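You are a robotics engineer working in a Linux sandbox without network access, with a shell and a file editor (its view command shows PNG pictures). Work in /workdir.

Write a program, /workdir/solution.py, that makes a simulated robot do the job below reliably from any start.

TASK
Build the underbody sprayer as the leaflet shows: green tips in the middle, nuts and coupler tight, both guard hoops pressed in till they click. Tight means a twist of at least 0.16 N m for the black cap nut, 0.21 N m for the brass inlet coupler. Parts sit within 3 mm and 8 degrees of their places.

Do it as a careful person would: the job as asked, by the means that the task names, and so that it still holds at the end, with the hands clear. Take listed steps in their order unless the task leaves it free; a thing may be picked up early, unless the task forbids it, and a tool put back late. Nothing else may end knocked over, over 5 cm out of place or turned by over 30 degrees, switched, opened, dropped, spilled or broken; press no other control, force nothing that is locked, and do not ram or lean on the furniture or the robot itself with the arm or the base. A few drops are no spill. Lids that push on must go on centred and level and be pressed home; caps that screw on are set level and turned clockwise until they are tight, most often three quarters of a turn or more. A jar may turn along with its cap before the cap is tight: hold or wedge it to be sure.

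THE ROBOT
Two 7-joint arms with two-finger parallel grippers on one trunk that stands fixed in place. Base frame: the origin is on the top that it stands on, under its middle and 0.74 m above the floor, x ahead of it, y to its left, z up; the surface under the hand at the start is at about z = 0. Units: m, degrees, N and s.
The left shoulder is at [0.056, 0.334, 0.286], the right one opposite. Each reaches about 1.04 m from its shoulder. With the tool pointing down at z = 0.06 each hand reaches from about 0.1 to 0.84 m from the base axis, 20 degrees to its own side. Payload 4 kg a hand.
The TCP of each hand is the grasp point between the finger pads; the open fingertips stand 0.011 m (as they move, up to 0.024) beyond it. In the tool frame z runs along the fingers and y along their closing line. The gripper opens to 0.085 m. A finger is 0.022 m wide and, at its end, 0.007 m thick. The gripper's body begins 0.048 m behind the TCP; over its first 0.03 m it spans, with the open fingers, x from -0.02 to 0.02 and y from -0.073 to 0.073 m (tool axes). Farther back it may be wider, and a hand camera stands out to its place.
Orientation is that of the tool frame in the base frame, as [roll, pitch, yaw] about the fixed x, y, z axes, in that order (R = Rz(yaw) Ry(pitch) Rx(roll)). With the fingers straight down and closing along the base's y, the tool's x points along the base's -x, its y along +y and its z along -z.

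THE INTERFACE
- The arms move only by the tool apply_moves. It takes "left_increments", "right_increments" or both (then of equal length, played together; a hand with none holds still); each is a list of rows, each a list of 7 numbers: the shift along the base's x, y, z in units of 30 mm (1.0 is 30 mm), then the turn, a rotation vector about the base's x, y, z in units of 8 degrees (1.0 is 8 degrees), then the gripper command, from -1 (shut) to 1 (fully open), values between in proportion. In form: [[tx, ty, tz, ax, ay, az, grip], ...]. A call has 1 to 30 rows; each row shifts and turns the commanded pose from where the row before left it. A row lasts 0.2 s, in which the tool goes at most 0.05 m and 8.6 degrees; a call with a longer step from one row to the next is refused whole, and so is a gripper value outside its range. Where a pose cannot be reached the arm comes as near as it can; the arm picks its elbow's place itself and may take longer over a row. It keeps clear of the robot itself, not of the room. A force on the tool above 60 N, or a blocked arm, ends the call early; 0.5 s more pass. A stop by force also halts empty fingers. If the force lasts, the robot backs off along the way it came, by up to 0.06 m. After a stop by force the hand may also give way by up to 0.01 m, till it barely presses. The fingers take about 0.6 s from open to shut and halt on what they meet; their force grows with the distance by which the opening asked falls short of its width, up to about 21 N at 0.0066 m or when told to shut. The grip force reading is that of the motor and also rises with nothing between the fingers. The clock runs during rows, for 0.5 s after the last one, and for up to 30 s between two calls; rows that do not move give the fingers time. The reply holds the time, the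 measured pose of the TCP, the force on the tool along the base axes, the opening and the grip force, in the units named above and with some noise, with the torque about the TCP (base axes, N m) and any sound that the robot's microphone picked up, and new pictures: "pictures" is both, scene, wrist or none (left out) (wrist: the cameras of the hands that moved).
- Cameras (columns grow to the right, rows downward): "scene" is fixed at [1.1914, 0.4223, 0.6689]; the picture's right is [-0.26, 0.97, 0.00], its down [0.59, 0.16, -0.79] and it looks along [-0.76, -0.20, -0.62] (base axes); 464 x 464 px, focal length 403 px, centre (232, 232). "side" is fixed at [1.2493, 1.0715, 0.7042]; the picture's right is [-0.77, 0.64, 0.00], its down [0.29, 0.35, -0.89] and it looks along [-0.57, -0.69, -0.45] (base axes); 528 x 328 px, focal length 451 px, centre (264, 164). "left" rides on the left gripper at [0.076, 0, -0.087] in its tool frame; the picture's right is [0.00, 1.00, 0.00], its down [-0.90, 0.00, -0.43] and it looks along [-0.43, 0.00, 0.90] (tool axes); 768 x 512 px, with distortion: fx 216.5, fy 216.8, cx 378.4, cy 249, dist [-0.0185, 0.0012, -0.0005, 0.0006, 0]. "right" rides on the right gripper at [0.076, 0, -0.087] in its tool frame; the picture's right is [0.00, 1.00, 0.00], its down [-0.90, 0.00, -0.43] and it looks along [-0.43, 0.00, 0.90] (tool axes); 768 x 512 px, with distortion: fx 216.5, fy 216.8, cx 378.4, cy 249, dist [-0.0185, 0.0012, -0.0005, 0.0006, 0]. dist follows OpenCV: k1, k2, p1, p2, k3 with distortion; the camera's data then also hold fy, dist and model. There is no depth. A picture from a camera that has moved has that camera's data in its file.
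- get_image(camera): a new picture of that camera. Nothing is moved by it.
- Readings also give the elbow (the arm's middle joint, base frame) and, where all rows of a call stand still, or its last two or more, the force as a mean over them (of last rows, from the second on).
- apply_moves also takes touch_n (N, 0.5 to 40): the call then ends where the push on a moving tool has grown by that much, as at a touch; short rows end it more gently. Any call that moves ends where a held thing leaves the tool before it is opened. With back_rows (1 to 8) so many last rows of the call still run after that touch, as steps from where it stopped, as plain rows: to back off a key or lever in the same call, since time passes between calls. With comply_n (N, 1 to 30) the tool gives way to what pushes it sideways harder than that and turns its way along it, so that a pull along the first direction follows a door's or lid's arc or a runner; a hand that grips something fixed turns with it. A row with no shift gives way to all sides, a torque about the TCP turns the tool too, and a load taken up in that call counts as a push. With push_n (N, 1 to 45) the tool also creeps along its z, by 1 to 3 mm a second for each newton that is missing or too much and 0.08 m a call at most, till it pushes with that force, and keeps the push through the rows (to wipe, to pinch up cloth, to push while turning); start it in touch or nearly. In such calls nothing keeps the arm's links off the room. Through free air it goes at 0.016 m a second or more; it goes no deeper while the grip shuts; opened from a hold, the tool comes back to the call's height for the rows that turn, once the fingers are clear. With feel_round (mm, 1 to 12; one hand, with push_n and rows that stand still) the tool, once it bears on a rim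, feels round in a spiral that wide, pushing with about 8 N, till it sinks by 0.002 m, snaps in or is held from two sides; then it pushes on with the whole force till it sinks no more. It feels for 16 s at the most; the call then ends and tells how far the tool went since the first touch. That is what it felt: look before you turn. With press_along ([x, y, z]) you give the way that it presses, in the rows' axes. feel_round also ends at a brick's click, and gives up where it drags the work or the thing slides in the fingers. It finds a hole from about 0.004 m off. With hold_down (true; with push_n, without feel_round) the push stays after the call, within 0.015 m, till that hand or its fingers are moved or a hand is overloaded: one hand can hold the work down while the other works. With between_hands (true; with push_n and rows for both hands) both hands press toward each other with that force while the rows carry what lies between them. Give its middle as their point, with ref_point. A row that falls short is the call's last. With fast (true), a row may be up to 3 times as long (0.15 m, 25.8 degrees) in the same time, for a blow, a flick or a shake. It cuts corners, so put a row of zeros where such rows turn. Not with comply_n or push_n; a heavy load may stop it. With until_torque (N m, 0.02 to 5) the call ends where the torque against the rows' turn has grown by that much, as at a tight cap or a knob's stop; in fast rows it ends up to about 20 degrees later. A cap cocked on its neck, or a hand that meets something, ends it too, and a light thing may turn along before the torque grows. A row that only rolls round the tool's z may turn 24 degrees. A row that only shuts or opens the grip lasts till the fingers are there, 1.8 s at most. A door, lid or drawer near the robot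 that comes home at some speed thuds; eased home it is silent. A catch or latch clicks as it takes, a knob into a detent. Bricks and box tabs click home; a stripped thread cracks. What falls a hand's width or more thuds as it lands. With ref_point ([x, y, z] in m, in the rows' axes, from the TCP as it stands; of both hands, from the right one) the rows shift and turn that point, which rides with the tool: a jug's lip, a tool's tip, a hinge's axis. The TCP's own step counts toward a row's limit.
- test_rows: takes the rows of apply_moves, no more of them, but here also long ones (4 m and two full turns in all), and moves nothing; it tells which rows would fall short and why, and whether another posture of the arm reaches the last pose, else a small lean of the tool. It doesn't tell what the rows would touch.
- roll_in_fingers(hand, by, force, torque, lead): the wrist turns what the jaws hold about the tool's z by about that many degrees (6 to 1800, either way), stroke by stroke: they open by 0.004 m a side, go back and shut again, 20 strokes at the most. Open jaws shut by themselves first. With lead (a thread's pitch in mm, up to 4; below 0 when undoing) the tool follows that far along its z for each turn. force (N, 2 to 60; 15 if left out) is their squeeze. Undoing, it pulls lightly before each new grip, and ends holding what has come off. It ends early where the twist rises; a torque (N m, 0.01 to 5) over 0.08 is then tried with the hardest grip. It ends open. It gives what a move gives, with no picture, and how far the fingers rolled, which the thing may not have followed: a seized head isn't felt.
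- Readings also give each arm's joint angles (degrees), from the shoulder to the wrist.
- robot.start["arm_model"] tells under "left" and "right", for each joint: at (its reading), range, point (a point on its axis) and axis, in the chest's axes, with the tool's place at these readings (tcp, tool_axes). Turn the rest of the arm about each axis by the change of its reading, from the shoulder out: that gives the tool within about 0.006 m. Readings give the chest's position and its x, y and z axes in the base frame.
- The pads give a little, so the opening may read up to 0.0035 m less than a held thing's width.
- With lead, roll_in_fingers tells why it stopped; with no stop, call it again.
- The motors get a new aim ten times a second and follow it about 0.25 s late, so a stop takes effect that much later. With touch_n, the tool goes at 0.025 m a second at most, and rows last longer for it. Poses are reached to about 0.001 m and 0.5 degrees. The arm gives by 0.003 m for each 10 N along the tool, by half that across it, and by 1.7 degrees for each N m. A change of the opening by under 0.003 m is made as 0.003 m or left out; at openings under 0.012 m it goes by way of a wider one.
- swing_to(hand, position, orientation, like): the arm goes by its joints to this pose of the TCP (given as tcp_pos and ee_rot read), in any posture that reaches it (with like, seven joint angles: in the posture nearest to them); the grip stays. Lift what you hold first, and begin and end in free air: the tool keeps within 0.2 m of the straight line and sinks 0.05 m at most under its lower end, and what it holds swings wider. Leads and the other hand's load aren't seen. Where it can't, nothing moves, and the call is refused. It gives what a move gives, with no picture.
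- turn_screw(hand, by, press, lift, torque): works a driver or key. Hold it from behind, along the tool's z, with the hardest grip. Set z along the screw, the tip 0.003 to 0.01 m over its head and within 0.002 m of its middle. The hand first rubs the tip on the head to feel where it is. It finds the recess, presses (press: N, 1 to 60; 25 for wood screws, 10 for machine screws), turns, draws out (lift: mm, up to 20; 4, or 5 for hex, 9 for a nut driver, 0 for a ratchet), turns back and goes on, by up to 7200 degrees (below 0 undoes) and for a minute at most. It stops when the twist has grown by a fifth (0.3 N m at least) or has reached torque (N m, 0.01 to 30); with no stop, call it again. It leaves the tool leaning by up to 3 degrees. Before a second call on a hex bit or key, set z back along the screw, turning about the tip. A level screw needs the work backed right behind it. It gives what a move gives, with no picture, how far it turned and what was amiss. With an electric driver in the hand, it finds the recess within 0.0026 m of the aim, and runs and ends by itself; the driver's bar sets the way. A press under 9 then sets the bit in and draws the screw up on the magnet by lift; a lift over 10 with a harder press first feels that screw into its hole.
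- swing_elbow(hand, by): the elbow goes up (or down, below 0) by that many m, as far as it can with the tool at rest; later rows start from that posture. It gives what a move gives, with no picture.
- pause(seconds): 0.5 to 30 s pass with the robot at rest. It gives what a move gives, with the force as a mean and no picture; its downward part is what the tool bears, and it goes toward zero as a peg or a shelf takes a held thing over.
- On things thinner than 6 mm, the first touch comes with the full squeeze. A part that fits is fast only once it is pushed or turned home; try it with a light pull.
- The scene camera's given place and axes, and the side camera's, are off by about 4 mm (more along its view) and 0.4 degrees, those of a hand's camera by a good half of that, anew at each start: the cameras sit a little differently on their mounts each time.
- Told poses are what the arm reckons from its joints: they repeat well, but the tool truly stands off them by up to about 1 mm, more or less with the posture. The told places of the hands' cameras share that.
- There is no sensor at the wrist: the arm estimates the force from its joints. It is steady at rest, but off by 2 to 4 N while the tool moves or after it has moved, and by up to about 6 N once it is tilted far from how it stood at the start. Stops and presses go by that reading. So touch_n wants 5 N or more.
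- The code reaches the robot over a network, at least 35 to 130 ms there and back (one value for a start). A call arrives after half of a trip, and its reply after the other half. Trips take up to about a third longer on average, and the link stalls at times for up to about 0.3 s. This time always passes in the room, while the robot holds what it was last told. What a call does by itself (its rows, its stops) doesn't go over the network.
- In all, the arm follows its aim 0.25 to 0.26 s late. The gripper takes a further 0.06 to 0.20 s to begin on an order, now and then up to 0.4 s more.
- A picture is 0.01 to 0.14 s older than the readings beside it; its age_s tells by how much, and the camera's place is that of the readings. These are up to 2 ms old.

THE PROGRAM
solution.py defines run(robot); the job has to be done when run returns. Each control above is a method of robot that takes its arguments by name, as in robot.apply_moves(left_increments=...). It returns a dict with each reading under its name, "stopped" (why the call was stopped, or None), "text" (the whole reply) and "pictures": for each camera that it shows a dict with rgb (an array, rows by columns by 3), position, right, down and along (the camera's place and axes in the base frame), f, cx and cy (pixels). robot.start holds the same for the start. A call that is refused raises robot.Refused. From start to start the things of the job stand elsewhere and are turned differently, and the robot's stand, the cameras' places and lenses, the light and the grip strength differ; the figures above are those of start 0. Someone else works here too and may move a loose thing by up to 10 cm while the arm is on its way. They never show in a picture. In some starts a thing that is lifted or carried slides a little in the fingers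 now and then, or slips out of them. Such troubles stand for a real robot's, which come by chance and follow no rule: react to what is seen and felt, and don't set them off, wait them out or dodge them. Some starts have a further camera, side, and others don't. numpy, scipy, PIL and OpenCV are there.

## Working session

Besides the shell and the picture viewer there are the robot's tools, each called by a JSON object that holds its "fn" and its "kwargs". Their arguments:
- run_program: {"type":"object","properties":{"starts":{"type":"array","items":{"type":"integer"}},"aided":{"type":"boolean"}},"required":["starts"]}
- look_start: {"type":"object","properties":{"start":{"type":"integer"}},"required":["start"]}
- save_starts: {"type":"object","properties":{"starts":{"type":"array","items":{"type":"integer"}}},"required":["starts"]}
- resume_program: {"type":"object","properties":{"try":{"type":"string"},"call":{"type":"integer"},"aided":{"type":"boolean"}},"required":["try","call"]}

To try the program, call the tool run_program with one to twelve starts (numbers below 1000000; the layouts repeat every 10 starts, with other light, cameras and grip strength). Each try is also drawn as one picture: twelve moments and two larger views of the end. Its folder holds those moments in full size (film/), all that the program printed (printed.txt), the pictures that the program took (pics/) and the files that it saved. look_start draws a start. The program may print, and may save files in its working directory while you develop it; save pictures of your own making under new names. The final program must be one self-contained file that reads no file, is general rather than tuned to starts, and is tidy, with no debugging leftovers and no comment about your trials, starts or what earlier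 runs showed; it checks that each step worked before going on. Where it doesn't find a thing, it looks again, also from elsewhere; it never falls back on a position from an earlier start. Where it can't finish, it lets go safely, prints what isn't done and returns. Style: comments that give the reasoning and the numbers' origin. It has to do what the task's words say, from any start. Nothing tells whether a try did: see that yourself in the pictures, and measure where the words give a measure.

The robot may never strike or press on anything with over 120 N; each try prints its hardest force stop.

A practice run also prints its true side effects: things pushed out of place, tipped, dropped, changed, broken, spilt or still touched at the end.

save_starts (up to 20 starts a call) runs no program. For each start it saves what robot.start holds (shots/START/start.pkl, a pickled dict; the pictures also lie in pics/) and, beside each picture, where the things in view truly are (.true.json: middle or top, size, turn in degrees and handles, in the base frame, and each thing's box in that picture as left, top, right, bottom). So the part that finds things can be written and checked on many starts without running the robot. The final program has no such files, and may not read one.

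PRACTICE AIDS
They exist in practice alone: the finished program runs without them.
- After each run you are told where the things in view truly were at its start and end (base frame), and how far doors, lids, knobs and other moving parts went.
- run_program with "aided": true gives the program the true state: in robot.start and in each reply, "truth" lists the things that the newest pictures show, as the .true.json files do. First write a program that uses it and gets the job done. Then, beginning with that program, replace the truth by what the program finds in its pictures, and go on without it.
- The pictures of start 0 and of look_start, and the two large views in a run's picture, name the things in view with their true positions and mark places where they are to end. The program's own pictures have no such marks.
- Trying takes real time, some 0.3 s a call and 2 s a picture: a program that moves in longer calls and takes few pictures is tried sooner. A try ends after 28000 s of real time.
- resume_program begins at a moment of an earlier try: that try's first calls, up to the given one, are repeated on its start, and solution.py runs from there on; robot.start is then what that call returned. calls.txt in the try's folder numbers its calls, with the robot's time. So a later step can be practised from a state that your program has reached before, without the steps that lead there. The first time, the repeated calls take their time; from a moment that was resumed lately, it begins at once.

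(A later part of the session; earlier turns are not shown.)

```bash
cd /workdir; cat src/6_plan*; cat dev/t_fuzz.py
```

```text
# ---------------------------------------------------------------- choosing grips

HOVER = 0.045   # the hand comes straight down from this much higher
TILTS = (0, 7, -7, 14, -14, 21, -21, 28)

# Standing parts: the width gripped, the fingertips' height over the base, and how much higher
# they must be for each unit of slope. That clears rings, the tray's rim and a tip's flange.
# A hoop is taken deep in the fingers, where it does not slide when pressed.
STANDING = {'strainer': (0.0186, 0.023, 0.003), 'tip': (0.0125, 0.0123, 0.007),
            'nut': (0.032, 0.009, 0.011), 'coupler': (0.032, 0.009, 0.011),
            'hoop': (0.010, 0.066, 0.0)}


def ways_to_turn(part):
    """Lists (height and width of the grip, the tilt to set the part down at, cost).

    Fingers that lean 45 degrees one way can lean as much the other way, and so stand a part up.
    A tip needs two goes: by its flange till it rests on its stub, then by its body.
    """
    if part.kind.family == 'tip':
        flange, body = (0.00725, 0.0186), (0.0155, 0.0125)
        if part.tilt < 80:
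            return [(*body, 0, 0), (*flange, 42, 8)]
        return [(*flange, 42, 0), (*flange, 105, 8)]
    hold = (part.kind.middle, STANDING[part.kind.family][0])
    return [(*hold, 0, 0), (*hold, part.kind.rests[1], 8)]


@dataclass
class Grasp:
    """How to take a part. With a goal, it is to be set down again as that, the tool at `axes`."""
    part: Part
    pose: np.ndarray
    width: float
    opening: float
    cost: float
    goal: Part = None
    axes: np.ndarray = None
    seat: Seat = None

    @property
    def balls(self):
        return hand_balls(self.opening, self.width)


def crowding(room):
    """The cost of passing things this closely; places are known to about a millimetre."""
    return max(0, 4 - room / MM) ** 2 / 4


def twisting(pose, like):
    """The cost of turning the hand aside, and of giving up a pose that it has taken already."""
    change = 0 if like is None else np.linalg.norm(pose[3:] - like[3:])
    return 0.006 * abs(pose[3] - bearing(pose)) + 0.02 * change


def standing_pose(part, yaw, tilt, higher=0.0):
    width, height, per_slope = STANDING[part.kind.family]
    tips = part.at(height + higher + per_slope * abs(np.tan(np.radians(tilt))))
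    return np.r_[tips - finger_reach(width) * rot(yaw, tilt)[:, 2], yaw, tilt, 0]


def yaws_for(part):
    if part.kind is HOOP:   # the fingers shut across its top bar
        return wrap(part.yaw + np.array([-90.0, 90.0]))
    return np.arange(-170.0, 171, 10)


def seat_yaws(bench, seat, tilt):
    """The longest run of yaws at which the hand can work at a seat with this tilt."""
    part, rods = bench.mounted(seat), bench.rods(without=[seat])
    rods = rods[np.hypot(*(rods[:, :2] - part.middle[:2]).T) > 0.005]   # not the seat's own port
    width = STANDING[seat.kind.family][0]
    runs = [[]]
    for yaw in yaws_for(part):
        pose = standing_pose(part, yaw, tilt)
        if (reachable(pose) and reachable(raised(pose, HOVER))
                and bench.clearance(pose, hand_balls(width + 0.012, width), rods) > 0.005):
            runs[-1].append(yaw)
        else:
            runs.append([])
    return max(runs, key=len)


def working_range(bench, seat):
    """The tilt, and the first and the last yaw, for the longest clockwise stroke at a seat."""
    cap, runs = seat.kind in (NUT, COUPLER), []
    for tilt in TILTS:
        yaws = seat_yaws(bench, seat, tilt)
        if len(yaws) >= (8 if cap else 1):
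            runs.append((min(len(yaws), 13) - abs(tilt) / 4, tilt, yaws))
    if not runs:
        raise Trouble(f'there is no room at the seat for the {seat.kind.name}')
    _, tilt, yaws = max(runs)
    ahead = bearing(bench.mounted(seat).middle)
    if not cap:
        return tilt, *[min(yaws, key=lambda yaw: abs(yaw - ahead))] * 2
    last = np.clip(ahead - 80, yaws[0], max(yaws[0], yaws[-1] - 160))
    return tilt, min(last + 160, yaws[-1]), last


def plan_taking(bench, part, seat, like=None):
    """The best grasp of a standing part that also lets the hand put it in its seat."""
    width, rods = STANDING[part.kind.family][0], bench.rods(without=[part])
    options = []
    for tilt in TILTS:
        if not seat_yaws(bench, seat, tilt):
            continue
        for yaw, higher, spare in product(yaws_for(part), (0, 0.0025), (0.005, 0.0025)):
            pose = standing_pose(part, yaw, tilt, higher)
            cost = 0.06 * abs(tilt) + 300 * (higher + 0.005 - spare) + twisting(pose, like)
            options.append(Grasp(part, pose, width, width + 2 * spare, cost))
    best = None
    for grasp in sorted(options, key=lambda grasp: grasp.cost):
        if best and grasp.cost > best.cost:
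            break
        if reachable(grasp.pose):
            grasp.cost += crowding(bench.clearance(grasp.pose, grasp.balls, rods))
            best = grasp if not best or grasp.cost < best.cost else best
    return best


def free_spots(bench, part):
    """Bare places on the table where the arm works at ease, the handiest first.

    A part that topples may roll, so places near the table's edge are the last choice.
    """
    cells = MAP[::8, ::8][bench.room[::8, ::8] > 0.045]
    inland = read_map(cv2.distanceTransform(bench.top, cv2.DIST_L2, 5) * CELL, cells)
    spots = np.c_[cells, np.zeros(len(cells))]
    room = np.minimum(gap(spots + 0.02 * UP, bench.rods(without=[part])), 0.08)
    out = np.linalg.norm(cells - SHOULDER[:2], axis=1)
    cost = (abs(out - 0.47) - 4 * room - 3 * np.minimum(inland, 0.13)
            + 0.2 * np.linalg.norm(cells - part.middle[:2], axis=1))
    return [spots[i] for i in np.argsort(cost) if room[i] > 0.03][:60]


def plan_setting_down(bench, part, spots, tilt, lean, way, inside, balls):
    """Where the hand, leaning by `lean`, can leave the part so that it is easy to take again."""
    rods, best = bench.rods(without=[part]), (np.inf, None, None)
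    for (rank, spot), turn in product(enumerate(spots), (0, 30, -30, 60, -60, 90, -90, 115, -115)):
        cost, yaw = 0.03 * rank + 0.006 * abs(turn), bearing(spot) + turn
        if cost > best[0]:
            continue
        goal = Part(part.kind, spot, wrap(yaw + 90 - 90 * way), tilt).resting(0)
        pose = np.r_[goal.middle - rot(yaw, lean) @ inside, yaw, lean, 0]
        poses = [pose, raised(pose, HOVER)]
        if tilt:   # to stand it up from there, the hand will come from the side of its top
            poses.append(np.r_[goal.middle + 0.012 * UP, wrap(goal.yaw + 180), 48, 0])
        if all(map(reachable, poses)):
            room = min(bench.clearance(pose, balls[balls[:, 3] > 0], rods) for pose in poses)
            cost += crowding(room - 0.004)
            if cost < best[0]:
                best = cost, goal, rot(yaw, lean)
    return best


def plan_turning(bench, part, like=None):
    """The best way to take a part and set it down standing, or at least lying more handily."""
    options = []
    for (height, width, tilt, cost), way, lean in product(ways_to_turn(part), (-1, 1),
                                                          range(-42, 61, 6)):
        end_lean = lean + way * (part.tilt - tilt)
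        if not -48 <= end_lean <= 63 or (part.tilt > 150 and tilt == 0):
            continue
        # A lying part is gripped across; rolled about its axis a little, the hand reaches farther.
        for spin in (0, 8, -8, 16, -16) if 0 < part.tilt < 180 else range(0, 360, 20):
            axes = (Rotation.from_rotvec(spin * part.frame[2], degrees=True).as_matrix()
                    @ rot(part.yaw + (90 - 90 * way), lean))
            for depth, side in np.array([*product((7, 5, 3, 1.5), (0, -3, 3, -6, 6))]) * MM:
                point = np.array([side, 0, finger_reach(width) - depth])
                pose = make_pose(part.at(height) - axes @ point, axes)
                price = (cost + 0.0005 * ((lean - 8) ** 2 + (end_lean - 8) ** 2)
                         + 0.1 * abs(pose[5]) + 400 * (0.007 - depth) + 150 * abs(side)
                         + twisting(pose, like))
                options.append((price, pose, width, tilt, end_lean, way))

    # The part's own wider pieces are in the fingers' way too.
    others, spots, endings, best = bench.rods(without=[part]), free_spots(bench, part), {}, None
    for price, pose, width, tilt, end_lean, way in sorted(options, key=lambda option: option[0]):
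        if best and price > best.cost:
            break
        if not reachable(pose):
            continue
        rods = np.vstack([others] + [rod for rod in part.rods() if rod[6] > width / 2 + MM])
        inside = (part.middle - pose[:3]) @ rot(*pose[3:])
        cost, opening = min((price + extra + crowding(bench.clearance(
            pose, hand_balls(width + 2 * spare, width), rods) + 1.5 * MM), width + 2 * spare)
            for spare, extra in ((0.005, 0), (0.0025, 0.8)))
        if best and cost > best.cost:
            continue
        balls, key = hand_balls(width + 0.008, width), (width, tilt, end_lean, way)
        if key not in endings:
            endings[key] = plan_setting_down(bench, part, spots, tilt, end_lean, way, inside, balls)
        extra, goal, axes = endings[key]
        if goal:
            lowest = (goal.middle + (balls[:, :3] - inside) @ axes.T)[:, 2] - balls[:, 3]
            cost += extra + crowding(lowest.min() + 3.5 * MM)
            if not best or cost < best.cost:
                best = Grasp(part, pose, width, opening, cost, goal, axes)
    return best


def plan(bench, part, seat, like=None):
    grasp = plan_taking(bench, part, seat, like) if part.upright else None
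    if not grasp and part.kind is not HOOP:
        grasp = plan_turning(bench, part, like)
    return grasp and replace(grasp, seat=seat)
exec(open('dev/lib.py').read())
for flip in 0,180:
  for turn in -20,0,20:
    print('yaw',flip+turn)
    for x in .28,.31,.35,.39,.43:
        row=[]
        for y in .02,.07,.13,.19,.25,.30:
            b=Bench(); b.bar=np.array([x,y,flip+turn]); b.tray=np.array([x+.32,.17,0]); b.leaflet=np.array([x-.06,min(y-.2,0),180+turn/2]); bad=''
            for seat in b.seats:
                try:
                    t,a,l=working_range(b,seat)
                except Trouble: bad+=seat.kind.family[0]
                seat.filled=seat.done=True
            row.append('%-6s'%(bad or '.'))
        print('   x',x,' '.join(row),flush=True)
```

```bash
cd /workdir; cat src/2_view* src/3_fixtures*
```

```text
# ---------------------------------------------------------------- pictures

WOOD = np.array([0.16, -0.28])   # log(red/green), log(blue/green) of the top under neutral light


class View:
    """One picture of the hand camera, with its geometry and its colour masks."""

    def __init__(self, picture, mount, pose, opening):
        self.picture, self.masks = picture, {}
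        axes = np.array([picture['right'], picture['down'], picture['along']]).T
        self.told_axes = Rotation.from_matrix(axes).as_matrix()
        self.aim(mount)

        # The gripper hides the foot of the picture, all but the gap between its fingers.
        self.free = np.pad(np.ones(np.subtract(picture['rgb'].shape[:2], 6), np.uint8), 3)
        self.free[352:, 150:610] = 0
        half, tip = opening / 2, finger_reach(opening) + MM
        for side in -1, 1:
            finger = [(x, side * (half + y), tip - back) for x, y, back
                      in product((-0.0115, 0.0115), (-0.0005, 0.009), (0, 0.04))]
            pixels = self.project(pose[:3] + np.array(finger) @ rot(*pose[3:]).T)
            links = np.array([(215, 335), (390, 440), (390, 512), (90, 512)]) * [side, 1] + [380, 0]
            self.hide(np.vstack([pixels, links]))

        # The wooden top fills much of every picture, so it sets white balance and exposure.
        rgb = cv2.GaussianBlur(picture['rgb'].astype(np.float32), (0, 0), 0.6)
        red, green, blue = cv2.split(rgb + 8)
        u, v = np.log(red / green), np.log(blue / green)
        wood = (abs(u - 0.25) < 0.19) & (abs(v + 0.45) < 0.27) & (green > 80) & (red < 255)
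        if wood.sum() < 3000:
            wood = np.ones_like(wood)
        self.u = u - np.median(u[wood]) + WOOD[0]
        self.v = v - np.median(v[wood]) + WOOD[1]
        self.light = (red + green + blue) / (3 * np.median(green[wood]))
        self.glare = picture['rgb'][..., 0] > 236

    def hide(self, pixels):
        corners = np.clip(pixels, -1e4, 1e4).round().astype(np.int32)
        cv2.fillConvexPoly(self.free, cv2.convexHull(corners), 0)

    def aim(self, mount, shift=np.zeros(3)):
        """Corrects the told place by the mount's error (mm and mrad, in the camera's axes)."""
        self.axes = self.told_axes @ Rotation.from_rotvec(mount[3:] / 1000).as_matrix()
        self.eye = self.picture['position'] + self.told_axes @ mount[:3] * MM + shift

    def project(self, points):
        lens = self.picture
        k1, k2, p1, p2, k3 = lens['dist']
        local = (points - self.eye) @ self.axes
        depth = np.maximum(local[..., 2], 0.001)
        x, y = local[..., 0] / depth, local[..., 1] / depth
        r2 = np.minimum(x * x + y * y, 6)
        bend = 1 + r2 * (k1 + r2 * (k2 + r2 * k3))
        column = x * bend + 2 * p1 * x * y + p2 * (r2 + 2 * x * x)
        row = y * bend + 2 * p2 * x * y + p1 * (r2 + 2 * y * y)
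        return np.stack([lens['f'] * column + lens['cx'], lens['fy'] * row + lens['cy']], -1)

    def sample(self, image, pixels):
        return map_coordinates(image, [pixels[..., 1], pixels[..., 0]], order=1, output=float)

    def sees(self, points):
        return self.sample(self.free, self.project(points)) > 0.99

    def shows(self, point):
        return self.sees(point + 0.015 * circle(count=6)).all()

    def mask(self, colour):
        """How far each pixel has the colour, 0 to 1; each ramp lies between it and the wood."""
        if colour not in self.masks:
            u, v, light = self.u, self.v, self.light
            grey = lambda: ramp(np.hypot(u, v), 0.24, 0.12)
            rules = {
                'blue': lambda: ramp(v, 0.08, 0.36),
                'red': lambda: ramp(u + 0.8 * v, 0.15, 0.55),
                'green': lambda: ramp(np.minimum(-u, -2 * v), 0.08, 0.45),
                'yellow': lambda: ramp(-v - 1.2 * u, 0.18, 0.45) * ramp(u, -0.25, -0.1),
                'brass': lambda: ramp(-v - 1.2 * u, 0.14, 0.3) * ramp(u, -0.25, -0.1),
                'orange': self.orangeness,
                'black': self.blackness,
                'grey': lambda: grey() * ramp(light, 0.4, 0.6),
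                'wood': lambda: (ramp(np.hypot(u - WOOD[0], (v - WOOD[1]) * 0.7), 0.13, 0.09)
                                 * ramp(light, 0.4, 0.55)),
                'light': lambda: light,
            }
            self.masks[colour] = rules[colour]().astype(np.float32)
        return self.masks[colour]

    def orangeness(self):
        """In bright light a hoop's top washes out, so warm glare beside orange counts too."""
        orange = ramp(self.u, 0.22, 0.42) * ramp(-self.v, 0.2, 0.35) * ramp(self.light, 0.35, 0.5)
        pale = np.maximum(ramp(self.u, 0.19, 0.26) * ramp(self.light, 0.9, 1.05),
                          ramp(self.u, 0.08, 0.16) * self.glare)
        return np.maximum(orange, pale * (cv2.dilate(orange, np.ones((17, 17))) > 0.25))

    def blackness(self):
        """A nut's top shines half as bright as the tray round it, but unlike wood has no hue."""
        around = cv2.morphologyEx(self.light, cv2.MORPH_CLOSE, np.ones((101, 101), np.uint8))
        light = self.light / np.clip(around, 0.75, 1.3)
        return np.maximum(ramp(light, 0.75, 0.6) * ramp(np.hypot(self.u, self.v), 0.24, 0.14),
                          ramp(light, 0.45, 0.3))


# Maps of the table have square cells and cover what the arm can reach.
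CELL = 0.003
MAP_X, MAP_Y = np.arange(-0.2, 1.0, CELL), np.arange(-0.4, 0.6, CELL)
MAP = np.stack(np.meshgrid(MAP_X, MAP_Y, indexing='ij'), -1)


def read_map(level, points):
    cells = [(points[..., 0] - MAP_X[0]) / CELL, (points[..., 1] - MAP_Y[0]) / CELL]
    return map_coordinates(level, np.reshape(cells, (2, -1)), order=1,
                           output=float).reshape(points.shape[:-1])


def level_map(views, colour, height):
    """The views' masks laid on one level: only things at that height coincide in all of them."""
    points = np.dstack([MAP, np.full(MAP.shape[:2], height)])
    total, weights = 0, 1e-6
    for view in views:
        pixels = view.project(points).astype(np.float32)
        weight = (cv2.remap(view.free, pixels, None, cv2.INTER_NEAREST)
                  / ((points - view.eye) ** 2).sum(-1) ** 2)   # near views count more
        total = total + weight * cv2.remap(view.mask(colour), pixels, None, cv2.INTER_LINEAR)
        weights = weights + weight
    return (total / weights).astype(np.float32)


# ---------------------------------------------------------------- bar, tray, leaflet and table

# Each has its own frame on the table; the sizes are measured in the hand camera's pictures.
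PORTS = [(-132, -12), (-46, -12), (46, -12), (132, -12), (0, 46)]   # the last is the inlet
PORT_TOP, SOCKET_TOP, FOOT_X, SOCKET_Y = 78, 44, 178, 45
BORE, BORE_FROM_ABOVE = 7.95, 8.45   # where a port's rim turns bright, seen from aside and above
SOCKETS = [(x, y) for x in (-FOOT_X, FOOT_X) for y in (-SOCKET_Y, SOCKET_Y)]
TRAY_HALF, TRAY_FLOOR, RIM_TOP = (90, 135), 4, 12   # inside the rim
STRAINER_RINGS = [(58, y) for y in (-104, -52, 0, 52, 104)]
TIP_RINGS = [(2, y) for y in (-52, 0, 52, 104)]


def ring_edge(x, y, z, radius):
    """An edge is a list of rows: point, normal toward its bright side, 1 if a wall is below."""
    normals = circle(count=20)
    return np.c_[(radius * normals + [x, y, z]) * MM, normals, np.zeros(20)]


def box_edge(half, z, wall):
    rows = []
    for axis, sign in (0, 1), (0, -1), (1, 1), (1, -1):
        normal, side = sign * np.eye(3)[axis], np.eye(3)[1 - axis]
        for along in np.linspace(-0.85, 0.85, int(half[1 - axis] / 6) + 4) * half[1 - axis]:
            rows.append([*(normal * half[axis] + side * along + z * UP) * MM, *normal, wall])
    return np.array(rows)


def round_box(half, count=5):
    steps = np.linspace(-0.8, 0.8, count)
    return ([(sign * half[0], t * half[1]) for sign in (-1, 1) for t in steps]
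            + [(t * half[0], sign * half[1]) for sign in (-1, 1) for t in steps])


# Patterns list colour, height, weight and points; edges serve for the fine fit.
BAR_PATTERN = [
    ('black', 30, 1, [(x, y) for x in (-FOOT_X, FOOT_X) for y in (-58, -40, 12, 35, 58)]),
    ('grey', 50, 1, [(x, -12) for x in (-105, -75, -15, 15, 75, 105)] + [(0, 10), (0, 22)] * 2),
    ('brass', 70, 0.3, PORTS),
    ('wood', 0, 1, [(x, y) for x in (-120, -70, 70, 120) for y in (-55, 35)] + [(0, -55)] * 3),
]
FOOT_EDGES = np.vstack([ring_edge(0, y, SOCKET_TOP - 0.7, 5.85) for y in (-SOCKET_Y, SOCKET_Y)]
                       + [box_edge((12.8, 65.7), 30, 1)])
FEET_EDGES = np.vstack([FOOT_EDGES + x * MM * np.eye(7)[0] for x in (-FOOT_X, FOOT_X)])
TRAY_PATTERN = [('wood', 0, 1, round_box((100, 145))), ('wood', 0, -1, round_box((88, 133))),
                ('grey', 4, 0.5, round_box((30, 110)))]
TRAY_EDGES = np.vstack([box_edge(TRAY_HALF, RIM_TOP, 0)]
                       + [ring_edge(x, y, 15.6, 7.75) for x, y in STRAINER_RINGS]
                       + [ring_edge(x, y, 11.3, 4.3) for x, y in TIP_RINGS])
# The leaflet's frame is at the middle of its front edge; it leans back by half of its height.
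LEAFLET_HALF, LEAFLET_TOP = 213, 270
LEAFLET_PATTERN = [
    ('grey', 0, 1, [(x, 9) for x in range(-200, 201, 50)]),
    ('grey', 100, 0.5, [(x, 50) for x in range(-200, 201, 50)]),
    ('wood', 0, 1, [(x, -9) for x in range(-200, 201, 50)] + [(-224, 6), (224, 6)] * 2),
]


def matches(views, pattern, yaws):
    """Maps of how well a pattern agrees with the pictures at each cell, and at which yaw."""
    border = 80
    maps = [np.pad(weight * level_map(views, colour, height * MM), border)
            for colour, height, weight, _ in pattern]
    maps = [cv2.GaussianBlur(level, (0, 0), 1) for level in maps]
    best, best_yaw = np.full(MAP.shape[:2], -np.inf), np.zeros(MAP.shape[:2])
    for yaw in yaws:
        total = np.zeros(MAP.shape[:2], np.float32)
        for level, (*_, points) in zip(maps, pattern):
            shifts = placed(np.pad(points, ((0, 0), (0, 1))) * MM, (0, 0, yaw))[:, :2]
            for i, j in np.round(shifts / CELL).astype(int) + border:
                total += level[i:i + len(MAP_X), j:j + len(MAP_Y)]
        best_yaw[total > best] = yaw
        best = np.maximum(best, total)
    return best / sum(max(weight, 0) * len(points) for _, _, weight, points in pattern), best_yaw


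def search(views, pattern, allowed=True):
    """The place (x, y, yaw) where a pattern agrees best."""
    score, yaw = matches(views, pattern, range(-180, 180, 2))
    cell = np.unravel_index((score * allowed).argmax(), score.shape)
    return np.r_[MAP[cell], yaw[cell]]


def trace(view, edges, place, reach):
    """Looks for the steepest rise in brightness within `reach` pixels across each edge point."""
    points, normals = placed(edges[:, :3], place), placed(edges[:, 3:6], (0, 0, place[2]))
    pixels = view.project(points)
    across = (view.project(points + np.cross(UP, normals) * 1e-4) - pixels)[:, ::-1] * [1, -1]
    across *= np.sign(((view.project(points + normals * 1e-4) - pixels) * across).sum(1))[:, None]
    across /= np.linalg.norm(across, axis=1)[:, None] + 1e-12
    rays = points - view.eye
    distance = np.linalg.norm(rays, axis=1)
    usable = (view.sees(points) & (distance < 0.42) & (rays[:, 2] < -0.55 * distance)
              & ((edges[:, 6] == 0) | ((rays * normals).sum(1) > 0.03 * distance)))
    steps = np.arange(-reach - 1, reach + 1.1, 0.25)
    line = view.sample(view.light, pixels[:, None] + steps[:, None] * across[:, None])
    rise = line[:, 4:] - line[:, :-4]
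    near_peak = np.clip(rise.argmax(1), 2, rise.shape[1] - 3)[:, None] + np.arange(-2, 3)
    weight = np.maximum(np.take_along_axis(rise, near_peak, 1), 0) ** 2 + 1e-12
    offset = (weight * steps[2:-2][near_peak]).sum(1) / weight.sum(1)
    found = usable & (rise.max(1) > 0.045)
    return edges[found, :3], (pixels + offset[:, None] * across)[found], across[found], usable.sum()


def fit_edges(views, edges, place, mount=(), reaches=(6, 4, 2.5, 1.5)):
    """Refines a place and, if a guess for it is given, the camera's mount as well.

    Returns the place, the mount and the share of the edges that lie where they should.
    """
    def aim(values):
        for view, shift in zip(views, values[9:].reshape(-1, 3)):
            view.aim(values[3:9], shift * MM)

    def misfit(values):
        aim(values)
        errors = []
        for view, (points, pixels, across, _) in zip(views, traces):
            seen = view.project(placed(points, values[:3] * scale))
            errors.append(((seen - pixels) * across).sum(1) / 0.5)
        # What is known beforehand holds the rest: the mount is off by about 2.5 mm and 4 mrad,
        # each told pose by 0.4 mm.
        return np.concatenate(errors + [(values - known) / spread])

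    scale = np.array([MM, MM, 1])
    cameras = [2.5] * 3 + [4] * 3 + [0.4] * 3 * len(views) if len(mount) else []
    spread = np.array([30, 30, 10] + cameras)
    known = np.r_[place / scale, np.zeros(len(spread) - 3)]
    values = np.r_[known[:3], mount, known[9:]]
    for reach in reaches:
        aim(values)
        traces = [trace(view, edges, values[:3] * scale, reach) for view in views]
        values = least_squares(misfit, values, loss='soft_l1', max_nfev=12, x_scale='jac').x
    close = (abs(misfit(values)[:-len(values)]) < 1.2).sum()
    return values[:3] * scale, values[3:9], close / max(sum(t[3] for t in traces), 1)


def best_fit(views, edges, place, turns=(0,), mounts=((),)):
    """An edge is only found from nearby, so several guesses round the place are refined."""
    return max((fit_edges(views, edges, place + [x * MM, y * MM, turn], mount)
                for x, y, turn, mount in product((0, -3, 3), (0, -3, 3), turns, mounts)),
               key=lambda fit: fit[2])


def find_top(views):
    """A map of the table's top, and one of how far the bare wood reaches round each cell."""
    wood = (level_map(views, 'wood', 0) > 0.4).astype(np.uint8)
    wood = cv2.morphologyEx(wood, cv2.MORPH_OPEN, np.ones((3, 3), np.uint8))
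    _, labels, stats, _ = cv2.connectedComponentsWithStats(wood)
    wood &= stats[labels, cv2.CC_STAT_AREA] > 500
    top = np.zeros_like(wood)
    cv2.fillConvexPoly(top, cv2.convexHull(cv2.findNonZero(wood)), 1)
    return top, cv2.distanceTransform(wood, cv2.DIST_L2, 5) * CELL


def in_tray(points, tray, margin=0.0):
    local = (points[..., :2] - tray[:2]) @ np.array([heading(tray[2]), heading(tray[2] + 90)]).T[:2]
    return (abs(local) < np.array(TRAY_HALF) * MM + margin).all(-1)
```

```bash
cd /workdir; cat src/4_parts* src/5_bench*
```

```text
# ---------------------------------------------------------------- the loose parts

class Kind:
    """A sort of part. Its shape is a list of cone pieces: end, end, radius, radius, is it steel.

    The part's own z runs from its base to its top as it sits on the bar, and `middle` is the
    height of the middle of its coloured pieces. `rests` are the tilts at which it can lie still.
    """

    def __init__(self, family, colour, pieces, middle, rests):
        self.family, self.colour, self.rests, self.middle = family, colour, rests, middle * MM
        self.name = f'{colour} {family}'
        self.ends = np.array([[a, b] for a, b, *_ in pieces]) * MM
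        self.radii = np.array([piece[2:4] for piece in pieces]) * MM
        self.steel = [piece[4] for piece in pieces]
        self.rims = np.array([np.vstack([end + radius * circle(unit(ends[1] - ends[0]))
                                         for end, radius in zip(ends, radii)])
                              for ends, radii in zip(self.ends, self.radii)])
        self.size = np.linalg.norm(self.rims - self.middle * UP, axis=-1).max()


def turned(*steps):
    return [(s0 * UP, s1 * UP, r0, r1, steel) for s0, s1, r0, r1, steel in steps]


def hoop_pieces():
    """A rod of 10 mm, bent twice; the legs stand 90 mm apart along the hoop's y."""
    bend = [(0, 27 + 18 * np.cos(a), 75 + 18 * np.sin(a)) for a in np.radians([0, 30, 60, 90])]
    half = np.array([(0, 45, 0)] + bend)
    path = np.vstack([half, half[::-1] * [1, -1, 1]])
    return [(a, b, 5, 5, False) for a, b in zip(path, path[1:])]


STRAINER = turned((0, 24, 6.75, 6.75, True), (24, 31, 9.3, 9.3, False))
TIP = turned((0, 6, 3.25, 3.25, False), (6, 8.5, 9.3, 9.3, False),
             (8.5, 20, 6.25, 6.25, False), (20, 22, 6.25, 4.5, False), (22, 22.2, 2.6, 2.6, True))
RED, BLUE = (Kind('strainer', colour, STRAINER, 27.5, (0, 83, 180)) for colour in ('red', 'blue'))
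GREEN, YELLOW = (Kind('tip', colour, TIP, 11, (0, 42, 105, 180)) for colour in ('green', 'yellow'))
NUT = Kind('nut', 'black', turned((0, 25, 16, 16, False)), 12.5, (0, 90))
COUPLER = Kind('coupler', 'brass', turned((0, 25, 16, 16, False), (25, 38, 7, 7, True),
                                          (38, 52, 5.5, 5.5, True)), 12.5, (0, 90, 109))
HOOP = Kind('hoop', 'orange', hoop_pieces(), 70, (0,))
HOOP_PATTERN = [('orange', 97, 1, [(0, y) for y in (-26, -13, 0, 13, 26)]),
                ('orange', 75, 1, [(0, -45), (0, 45)]), ('orange', 45, 1, [(0, -45), (0, 45)])]


@dataclass(eq=False)
class Part:
    """A part in the room; its top leans by `tilt` toward `yaw`."""
    kind: Kind
    middle: np.ndarray
    yaw: float = 0.0
    tilt: float = 0.0
    score: float = 0.0

    @property
    def frame(self):
        ahead = heading(self.yaw)
        cos, sin = np.cos(np.radians(self.tilt)), np.sin(np.radians(self.tilt))
        return np.array([cos * ahead - sin * UP, np.cross(UP, ahead), sin * ahead + cos * UP])

    @property
    def upright(self):
        return self.tilt == 0

    def carry(self, points):
        return (points - self.kind.middle * UP) @ self.frame + self.middle

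    def at(self, height):
        return self.carry(height * UP)

    def resting(self, floor):
        lowest = self.carry(self.kind.rims)[..., 2].min()
        return replace(self, middle=self.middle + (floor - lowest) * UP)

    def rods(self):
        ends = self.carry(self.kind.ends).reshape(-1, 6)
        return np.c_[ends, self.kind.radii.max(1)]


class Patch:
    """What a view shows round a point, laid on the level through that point."""
    FINE = 4   # outlines are drawn this much finer than the cells, to place them between pixels

    def __init__(self, view, kind, centre, top):
        self.eye, self.centre = view.eye, centre
        self.cell = max(0.0008, kind.size / 55)
        self.count = int((1.25 * kind.size + 0.012) / self.cell) * 2 + 1
        steps = (np.arange(self.count) - self.count // 2) * self.cell
        points = centre + np.stack([*np.meshgrid(steps, steps), np.zeros((self.count,) * 2)], -1)
        pixels = view.project(points)
        self.known = view.sample(view.free, pixels)
        if kind is NUT:   # the floor beyond the table's edge is as dark as a nut
            behind = self.eye + (points - self.eye) * self.eye[2] / (self.eye[2] - centre[2])
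            self.known *= read_map(top, behind) > 0.99
        colour = view.sample(view.mask(kind.colour), pixels)

        # Steel has no colour of its own; it only differs from what it lies on.
        looks = np.stack([view.sample(layer, pixels) for layer in (view.u, view.v, view.light)], -1)
        ground = np.median(looks[self.known >= np.median(self.known)], 0)
        steel = ramp(np.linalg.norm((looks - ground) * [1.5, 1.5, 1], axis=-1), 0.12, 0.3)
        steel *= ramp(np.hypot(looks[..., 0], looks[..., 1]), 0.4, 0.25) * (1 - colour)
        self.seen = np.dstack([colour, steel])

    def draw(self, part):
        rays = part.carry(part.kind.rims) - self.eye
        flat = self.eye + rays * (self.centre[2] - self.eye[2]) / np.minimum(rays[..., 2:], -MM)
        cells = (flat - self.centre)[..., :2] / self.cell + self.count / 2
        corners = np.clip((cells * self.FINE - 0.5) * 16, -1e6, 1e6).round().astype(np.int32)
        canvas = np.zeros((self.count * self.FINE,) * 2 + (2,), np.uint8)
        for i in np.argsort(-np.linalg.norm(rays.mean(1), axis=1)):
            paint = (0, 255) if part.kind.steel[i] else (255, 0)
            cv2.fillConvexPoly(canvas, cv2.convexHull(corners[i]), paint, shift=4)
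        return cv2.resize(canvas, (self.count,) * 2, interpolation=cv2.INTER_AREA) / 255

    def drawn_to_colour(self, part):
        """The part, shifted so that its colour lies in the mean where that colour is seen."""
        drawn = self.draw(part)[..., 0] + 1e-9
        seen = self.seen[..., 0] * self.round(drawn, 0.008) + 1e-9
        shift = np.subtract(center_of_mass(seen), center_of_mass(drawn * self.known + 1e-9))
        return replace(part, middle=part.middle + np.r_[shift[::-1], 0] * self.cell)

    def round(self, drawn, margin):
        return self.known * cv2.dilate(drawn, np.ones((2 * round(margin / self.cell) + 1,) * 2))

    def misfit(self, part):
        return ((self.draw(part) - self.seen) * self.known[..., None] * [1, 0.6]).ravel()

    def overlap(self, part):
        """The areas of 'both' and 'either' for drawn and seen colour, up to 4 mm round the part."""
        drawn, seen = self.draw(part)[..., 0], self.seen[..., 0]
        near = self.round(drawn, 0.004)
        return (np.minimum(drawn, seen) * near).sum(), (np.maximum(drawn, seen) * near).sum()


def agreement(part, patches):
    both, either = np.sum([patch.overlap(part) for patch in patches], 0)
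    return both / (either + 10)


def fit_part(part, patches, floor, propped=False):
    """Moves a part till its outline fits best; returns the remaining misfit and the part.

    For a part that is propped on a ring or a rim, tilt and height are free as well.
    """
    def shifted(by):
        x, y, yaw, tilt, lift = np.pad(by, (0, 5 - len(by)))
        moved = replace(part, middle=part.middle + [x * MM, y * MM, 0],
                        yaw=part.yaw + yaw * turn, tilt=part.tilt + tilt * turn)
        return moved.resting(floor + lift * MM)

    def misfit(by):
        return np.concatenate([patch.misfit(shifted(by)) for patch in patches] + [stiff * by])

    turn = np.degrees(MM / part.kind.size)   # a step moves the outline by about a millimetre
    free = 5 if propped else 3 if 0 < part.tilt < 180 or part.kind is HOOP else 2
    stiff = np.array([0, 0, 0, 0.7, 1.5])[:free]
    by, errors = np.zeros(free), misfit(np.zeros(free))
    for probe in 2, 2, 1, 1, 0.5, 0.5, 0.3:
        slopes = np.array([misfit(by + probe * way) - misfit(by - probe * way)
                           for way in np.eye(free)]) / (2 * probe)
        step = -np.linalg.solve(slopes @ slopes.T + 0.1 * np.eye(free), slopes @ errors)
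        # Where outlines barely overlap the step comes out short, so longer ones are tried too.
        tries = [(by + length * step, misfit(by + length * step)) for length in (0.5, 1, 2, 4)]
        by, errors = min(tries + [(by, errors)], key=lambda pair: pair[1] @ pair[1])
    found = shifted(by)
    found.score = agreement(found, patches)
    return errors @ errors, found


def centred(part, view):
    """Shadows blur a standing nut's colour, so it is placed by the edges of its top."""
    if part.kind is NUT and part.upright:
        top = part.at(0.025)
        edges = np.vstack([ring_edge(0, 0, top[2] / MM, radius) for radius in (7, 16)])
        part.middle[:2] = fit_edges([view], edges, np.r_[top[:2], 0], reaches=(3, 2, 1.5))[0][:2]
    return part


def best_views(views, point, count):
    """The nearest views that have the point well in the picture."""
    clear = [view for view in views if view.shows(point)]
    return sorted(clear, key=lambda view: np.linalg.norm(view.eye - point))[:count]


def identify(seen, views, top, floor, may_lean):
    """Tries all the ways in which a part could rest so as to show its colour where it was seen."""
    kind, point = seen.kind, seen.middle
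    patches = [Patch(view, kind, point, top) for view in views]
    ray = point - views[0].eye
    fits = []
    for tilt in kind.rests:
        guesses = []
        for yaw in seen.yaw + np.arange(0, 360, 30 if 0 < tilt < 180 else 360):
            guess = Part(kind, point, yaw, tilt).resting(floor)
            guess.middle = point + ray * (guess.middle[2] - point[2]) / ray[2]
            guess = patches[0].drawn_to_colour(guess)
            guesses.append((sum((patch.misfit(guess) ** 2).sum() for patch in patches), guess))
        for _, guess in sorted(guesses, key=lambda pair: pair[0])[:2]:
            # The more ways there are to fit by chance, the better a fit has to be.
            misfit, part = fit_part(guess, patches, floor)
            fits.append((misfit * (1.1 if tilt else 1), part))
            if 0 < tilt < 180 and may_lean:
                misfit, part = fit_part(part, patches, floor, propped=True)
                if abs(part.tilt - tilt) < 28 and part.tilt > 20:
                    fits.append((1.35 * misfit, part))
    return min(fits, key=lambda pair: pair[0])[1]


def sightings(kind, views, top):
    """Guesses for parts where the views agree on their colour, the clearest first."""
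    if kind is HOOP:
        maps = [(*matches(views, HOOP_PATTERN, range(0, 180, 4)), 0.074)]
    else:
        blur = 2.5 if kind in (NUT, COUPLER) else 1.2
        maps = [(cv2.GaussianBlur(level_map(views, kind.colour, z), (0, 0), blur), 0 * top, z)
                for z in ((0.03, 0.01) if kind.family == 'strainer' else (0.016,))]
    # The trunk is as black as a nut, and hides the table behind it.
    ahead = (cv2.erode(top, np.ones((5, 5))) > 0) & (MAP[..., 0] > -0.08)
    ahead &= np.hypot(np.maximum(MAP[..., 0], 0), MAP[..., 1]) > 0.08
    found = []
    for level, yaws, z in maps:
        level = level + 1e-4 * (MAP[..., 0] + MAP[..., 1] / 7).astype(np.float32)   # breaks ties
        peaks = (level == cv2.dilate(level, np.ones((7, 7)))) & (level > 0.35) & ahead
        found += [Part(kind, np.r_[xy, z], float(yaw), 0, value)
                  for xy, yaw, value in zip(MAP[peaks], yaws[peaks], level[peaks])]
    return sorted(found, key=lambda part: -part.score)


def gap(points, rods):
    """For each point its distance to the nearest rod (rows of end, end and radius)."""
    starts, spans = rods[:, :3], rods[:, 3:6] - rods[:, :3]
    lengths = np.linalg.norm(spans, axis=1)
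    ways = spans / lengths[:, None]
    along = points @ ways.T - (starts * ways).sum(1)
    square = (points ** 2).sum(1)[:, None] - 2 * points @ starts.T + (starts ** 2).sum(1)
    beside = np.sqrt(np.maximum(square - along ** 2, 0)) - rods[:, 6]
    beyond = np.maximum(-along, along - lengths)
    return np.where((beside > 0) & (beyond > 0), np.hypot(beside, beyond),
                    np.maximum(beside, beyond)).min(1)


# ---------------------------------------------------------------- what is where

@dataclass(eq=False)
class Seat:
    """A place on the bar. A part's base meets it at `entry`, sinks to `rest` and ends at `home`."""
    kind: Kind
    spot: tuple
    entry: float
    rest: float
    home: float
    under: 'Seat' = None
    filled: bool = False   # the part is in it
    done: bool = False     # and has been seen there, screwed tight or clicked home
    turned: float = 0.0    # how far a cap has been screwed
    failures: int = 0      # of screwing or pressing
    doubted: bool = False  # a close view did not show the seat clearly


def leaflet_steps():
    """The leaflet's steps 2 to 5. The heights were felt with the parts in the fingers."""
    strainers = [Seat(kind, spot, PORT_TOP * MM, 0.0555, 0.0555)
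                 for kind, spot in zip([BLUE] * 4 + [RED], PORTS)]
    tips = [Seat(kind, under.spot, 0.0865, 0.0805, 0.0805, under)
            for kind, under in zip([YELLOW, GREEN, GREEN, YELLOW], strainers)]
    caps = [Seat(NUT, under.spot, 0.1025, 0.074, 0.0685, under) for under in tips]
    caps.append(Seat(COUPLER, PORTS[4], 0.0865, 0.071, 0.065, strainers[4]))
    hoops = [Seat(HOOP, (x, 0), SOCKET_TOP * MM, 0.032, 0.030) for x in (-FOOT_X, FOOT_X)]
    return [strainers, tips, caps, hoops]


def posts(spots, height, radius):
    return [(x, y, 0, x, y, height, radius) for x, y in spots]


# Whatever is in the hand's way is a set of rods: end, end and radius.
BAR_RODS = ([(-165, -12, 38, 165, -12, 38, 17), (0, 0, 38, 0, 60, 38, 17)]
            + [(x, -66, 17, x, 66, 17, 17) for x in (-FOOT_X, FOOT_X)]
            + posts(SOCKETS, SOCKET_TOP, 11.5) + posts(PORTS, 66, 15) + posts(PORTS, PORT_TOP, 11))
RIM = [(91.3, 136.3), (-91.3, 136.3), (-91.3, -136.3), (91.3, -136.3)]
TRAY_RODS = ([(*a, z, *b, z, 1.6) for a, b in zip(RIM, RIM[1:] + RIM) for z in (3, 7, 10.6)]
             + posts(STRAINER_RINGS, 16, 10.3) + posts(TIP_RINGS, 11.5, 6.3))
LEAFLET_RODS = [(-LEAFLET_HALF - 5, z / 2 + 12, z, LEAFLET_HALF + 5, z / 2 + 12, z, 17)
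                for z in range(10, LEAFLET_TOP, 25)]
TRUNK_RODS = posts([(0, 0)], 700, 30) + posts([(0, 0)], 120, 65) + posts([(60, 330)], 340, 52)


def placed_rods(rods, place):
    rods = np.array(rods) * MM
    return np.c_[placed(rods[:, :3], place), placed(rods[:, 3:6], place), rods[:, 6]]


class Bench:
    """What the robot knows of the things on the table."""

    def __init__(self):
        self.steps = leaflet_steps()
        self.seats = sum(self.steps, [])
        self.bar = self.tray = self.leaflet = self.top = self.room = None
        self.loose = []

    def open_seats(self):
        """What is left of the leaflet's first unfinished step."""
        left = [[seat for seat in step if not seat.done and seat.failures < 3]
                for step in self.steps]
        return next(filter(None, left), [])

    def read_fixtures(self, views):
        """Finds them roughly, which is enough to move about and to aim the next views."""
        self.bar = search(views, BAR_PATTERN)
        self.tray = search(views, TRAY_PATTERN)
        self.read_leaflet(views)

    def read_leaflet(self, views):
        """The tray's long sides look much like the leaflet's foot, so they are left out."""
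        self.leaflet = search(views, LEAFLET_PATTERN, ~in_tray(MAP, self.tray, 0.04))

    def read_parts(self, views, kinds):
        if self.top is None:   # only the first survey takes in the whole leaflet
            self.read_leaflet(views)
        self.top, self.room = find_top(views)
        self.loose = []
        for kind in kinds:
            wanted = sum(seat.kind is kind and not seat.filled for seat in self.seats)
            for seen in sightings(kind, views, self.top)[:4 * wanted + 12]:
                if self.count(kind) == wanted:
                    break
                near = best_views(views, seen.middle, 3)
                if near and not self.known(seen):
                    part = self.identify(seen, near)
                    if part.score > (0.55 if len(near) > 1 else 0.7) and not self.known(part):
                        self.loose.append(part)

    def missing(self):
        """Whether the step at hand needs more parts of some kind than are known."""
        kinds = [seat.kind for seat in self.open_seats() if not seat.filled]
        return any(kinds.count(kind) > self.count(kind) for kind in kinds)

    def count(self, kind):
        return sum(part.kind is kind for part in self.loose)

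    def identify(self, seen, views):
        room = gap(seen.middle[None], self.rods(without=[seen]))[0] - seen.kind.size
        return identify(seen, views, self.top, self.ground(seen), may_lean=room < 0.003)

    def bar_edges(self):
        bare = [seat.spot for seat in self.steps[0] if not seat.filled]
        return np.vstack([FEET_EDGES] + [ring_edge(x, y, PORT_TOP, BORE) for x, y in bare])

    def refresh(self, target, view):
        """Refits a part from straight above, and the tray and the standing parts round it."""
        if in_tray(target.middle, self.tray, 0.04):
            tray, _, share = fit_edges([view], TRAY_EDGES, self.tray, reaches=(3, 1.5))
            if share < 0.15:
                raise Trouble('the tray is not where it was')
            self.tray = tray
        for part in self.loose:
            near = part.upright and apart(part.middle, target.middle) < 0.06
            if part is target or (near and part.kind is not HOOP and view.shows(part.middle)):
                patch = Patch(view, part.kind, part.middle, self.top)
                _, found = fit_part(part, [patch], self.ground(part))
                if found.score > 0.45 and part.upright:
                    part.middle, part.yaw = found.middle, found.yaw
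                elif found.score < (0.45 if part is target else 0.2):
                    raise Trouble(f'the {part.kind.name} is not where it was')
        centred(target, view)

    def locate(self, seat, view):
        """The part as it is to sit, placed by what a view shows of the seat itself."""
        part = self.mounted(seat)
        if seat.under:
            under = self.see_mounted(seat.under, view)
            if not under:
                seat.under.done = False
                raise Trouble(f'the {seat.under.kind.name} is not where it was')
            part.middle[:2] = under.middle[:2]
            return part
        surveyed = np.r_[part.middle[:2], part.yaw]
        if seat.kind is HOOP:
            place, _, share = fit_edges([view], FOOT_EDGES, surveyed)
        else:   # a bore's edge can be faint; this view and the survey are each good to 0.5 mm
            bore = ring_edge(0, 0, PORT_TOP, BORE_FROM_ABOVE)
            place, _, share = fit_edges([view], bore, surveyed, reaches=(2, 1.5))
            place = (place + surveyed) / 2
        if share > 0.3:
            part.middle[:2], part.yaw = place[:2], place[2]
        elif not seat.doubted:   # once a new survey has found the bar, that is gone by
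            seat.doubted = True
            raise Trouble(f'the seat for the {seat.kind.name} is not clearly seen')
        return part

    def see_mounted(self, seat, view):
        """The part in its seat, or None if it is not seen there."""
        part = self.mounted(seat)
        _, found = fit_part(part, [Patch(view, seat.kind, part.middle, self.top)], part.at(0)[2])
        if found.score > 0.4 and apart(found.middle, part.middle) < 0.006:
            return centred(found, view)
        return None

    def known(self, part):
        """Whether the part would lie in something that is known already."""
        point, room = (part.at(0.093), 0.02) if part.kind is HOOP else (part.middle, 0.002)
        return gap(point[None], self.rods(tray=False))[0] < room

    def floor(self, points):
        return TRAY_FLOOR * MM * in_tray(points, self.tray)

    def ground(self, part):
        """What a part rests on; the floor of the hoops' holder is as thick as the tray's."""
        if part.kind is HOOP:
            return TRAY_FLOOR * MM * (read_map(self.room, part.middle) < 0.006)
        return self.floor(part.middle)

    def mounted(self, seat):
        """The part as it sits in its seat."""
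        base = seat.home if seat.done else seat.rest
        middle = placed([*np.multiply(seat.spot, MM), base + seat.kind.middle], self.bar)
        return Part(seat.kind, middle, self.bar[2])

    def rods(self, without=(), tray=True):
        parts = [part for part in self.loose if part not in without]
        parts += [self.mounted(seat) for seat in self.seats if seat.filled and seat not in without]
        return np.vstack([placed_rods(BAR_RODS, self.bar), placed_rods(TRUNK_RODS, (0, 0, 0)),
                          placed_rods(LEAFLET_RODS, self.leaflet)]
                         + [placed_rods(TRAY_RODS, self.tray)] * tray
                         + [part.rods() for part in parts])

    def clearance(self, pose, balls, rods):
        """How near the hand and the forearm come to the rods, or to the surface under them."""
        wrist, elbow = wrist_and_elbow(pose)
        points = np.vstack([pose[:3] + balls[:, :3] @ rot(*pose[3:]).T,
                            np.linspace(wrist, elbow, 5)])
        room = np.minimum(gap(points, rods), points[:, 2] - self.floor(points) + MM)
        return (room - np.r_[balls[:, 3], [0.05] * 5]).min()

    def route(self, start, goal, balls):
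        """The lowest clear way: straight, or up, across and down.

        A hand that leans far would pass through the forearm's line as it turns, and flip the
        wrist over; so it comes upright for a large turn.
        """
        rods, best = self.rods(), (-np.inf,)
        wanted = min([0.018] + [0.8 * self.clearance(end, balls, rods) for end in (start, goal)])
        for height in 0, 0.13, 0.17, 0.21, 0.26, 0.32, 0.4:
            way = []
            for end in start, goal:
                corner = raised(end, max(height - end[2], 0))
                if abs(start[3] - goal[3]) > 45 and np.hypot(*end[4:]) > 16:
                    corner[4:] = 0
                if abs(corner - end).max() > 0.005:
                    way.append(within_reach(corner))
            way = [start, *way, goal]
            room = min(self.clearance(pose, balls, rods) for a, b in zip(way, way[1:])
                       for pose in np.linspace(a, b, int(np.linalg.norm(
                           (b - a) * [1, 1, 1, 0.002, 0.004, 0.004]) / 0.015) + 2))
            if room >= wanted:
                return way[1:]
            best = max(best, (room, -height, way[1:]))
        return best[2]
```

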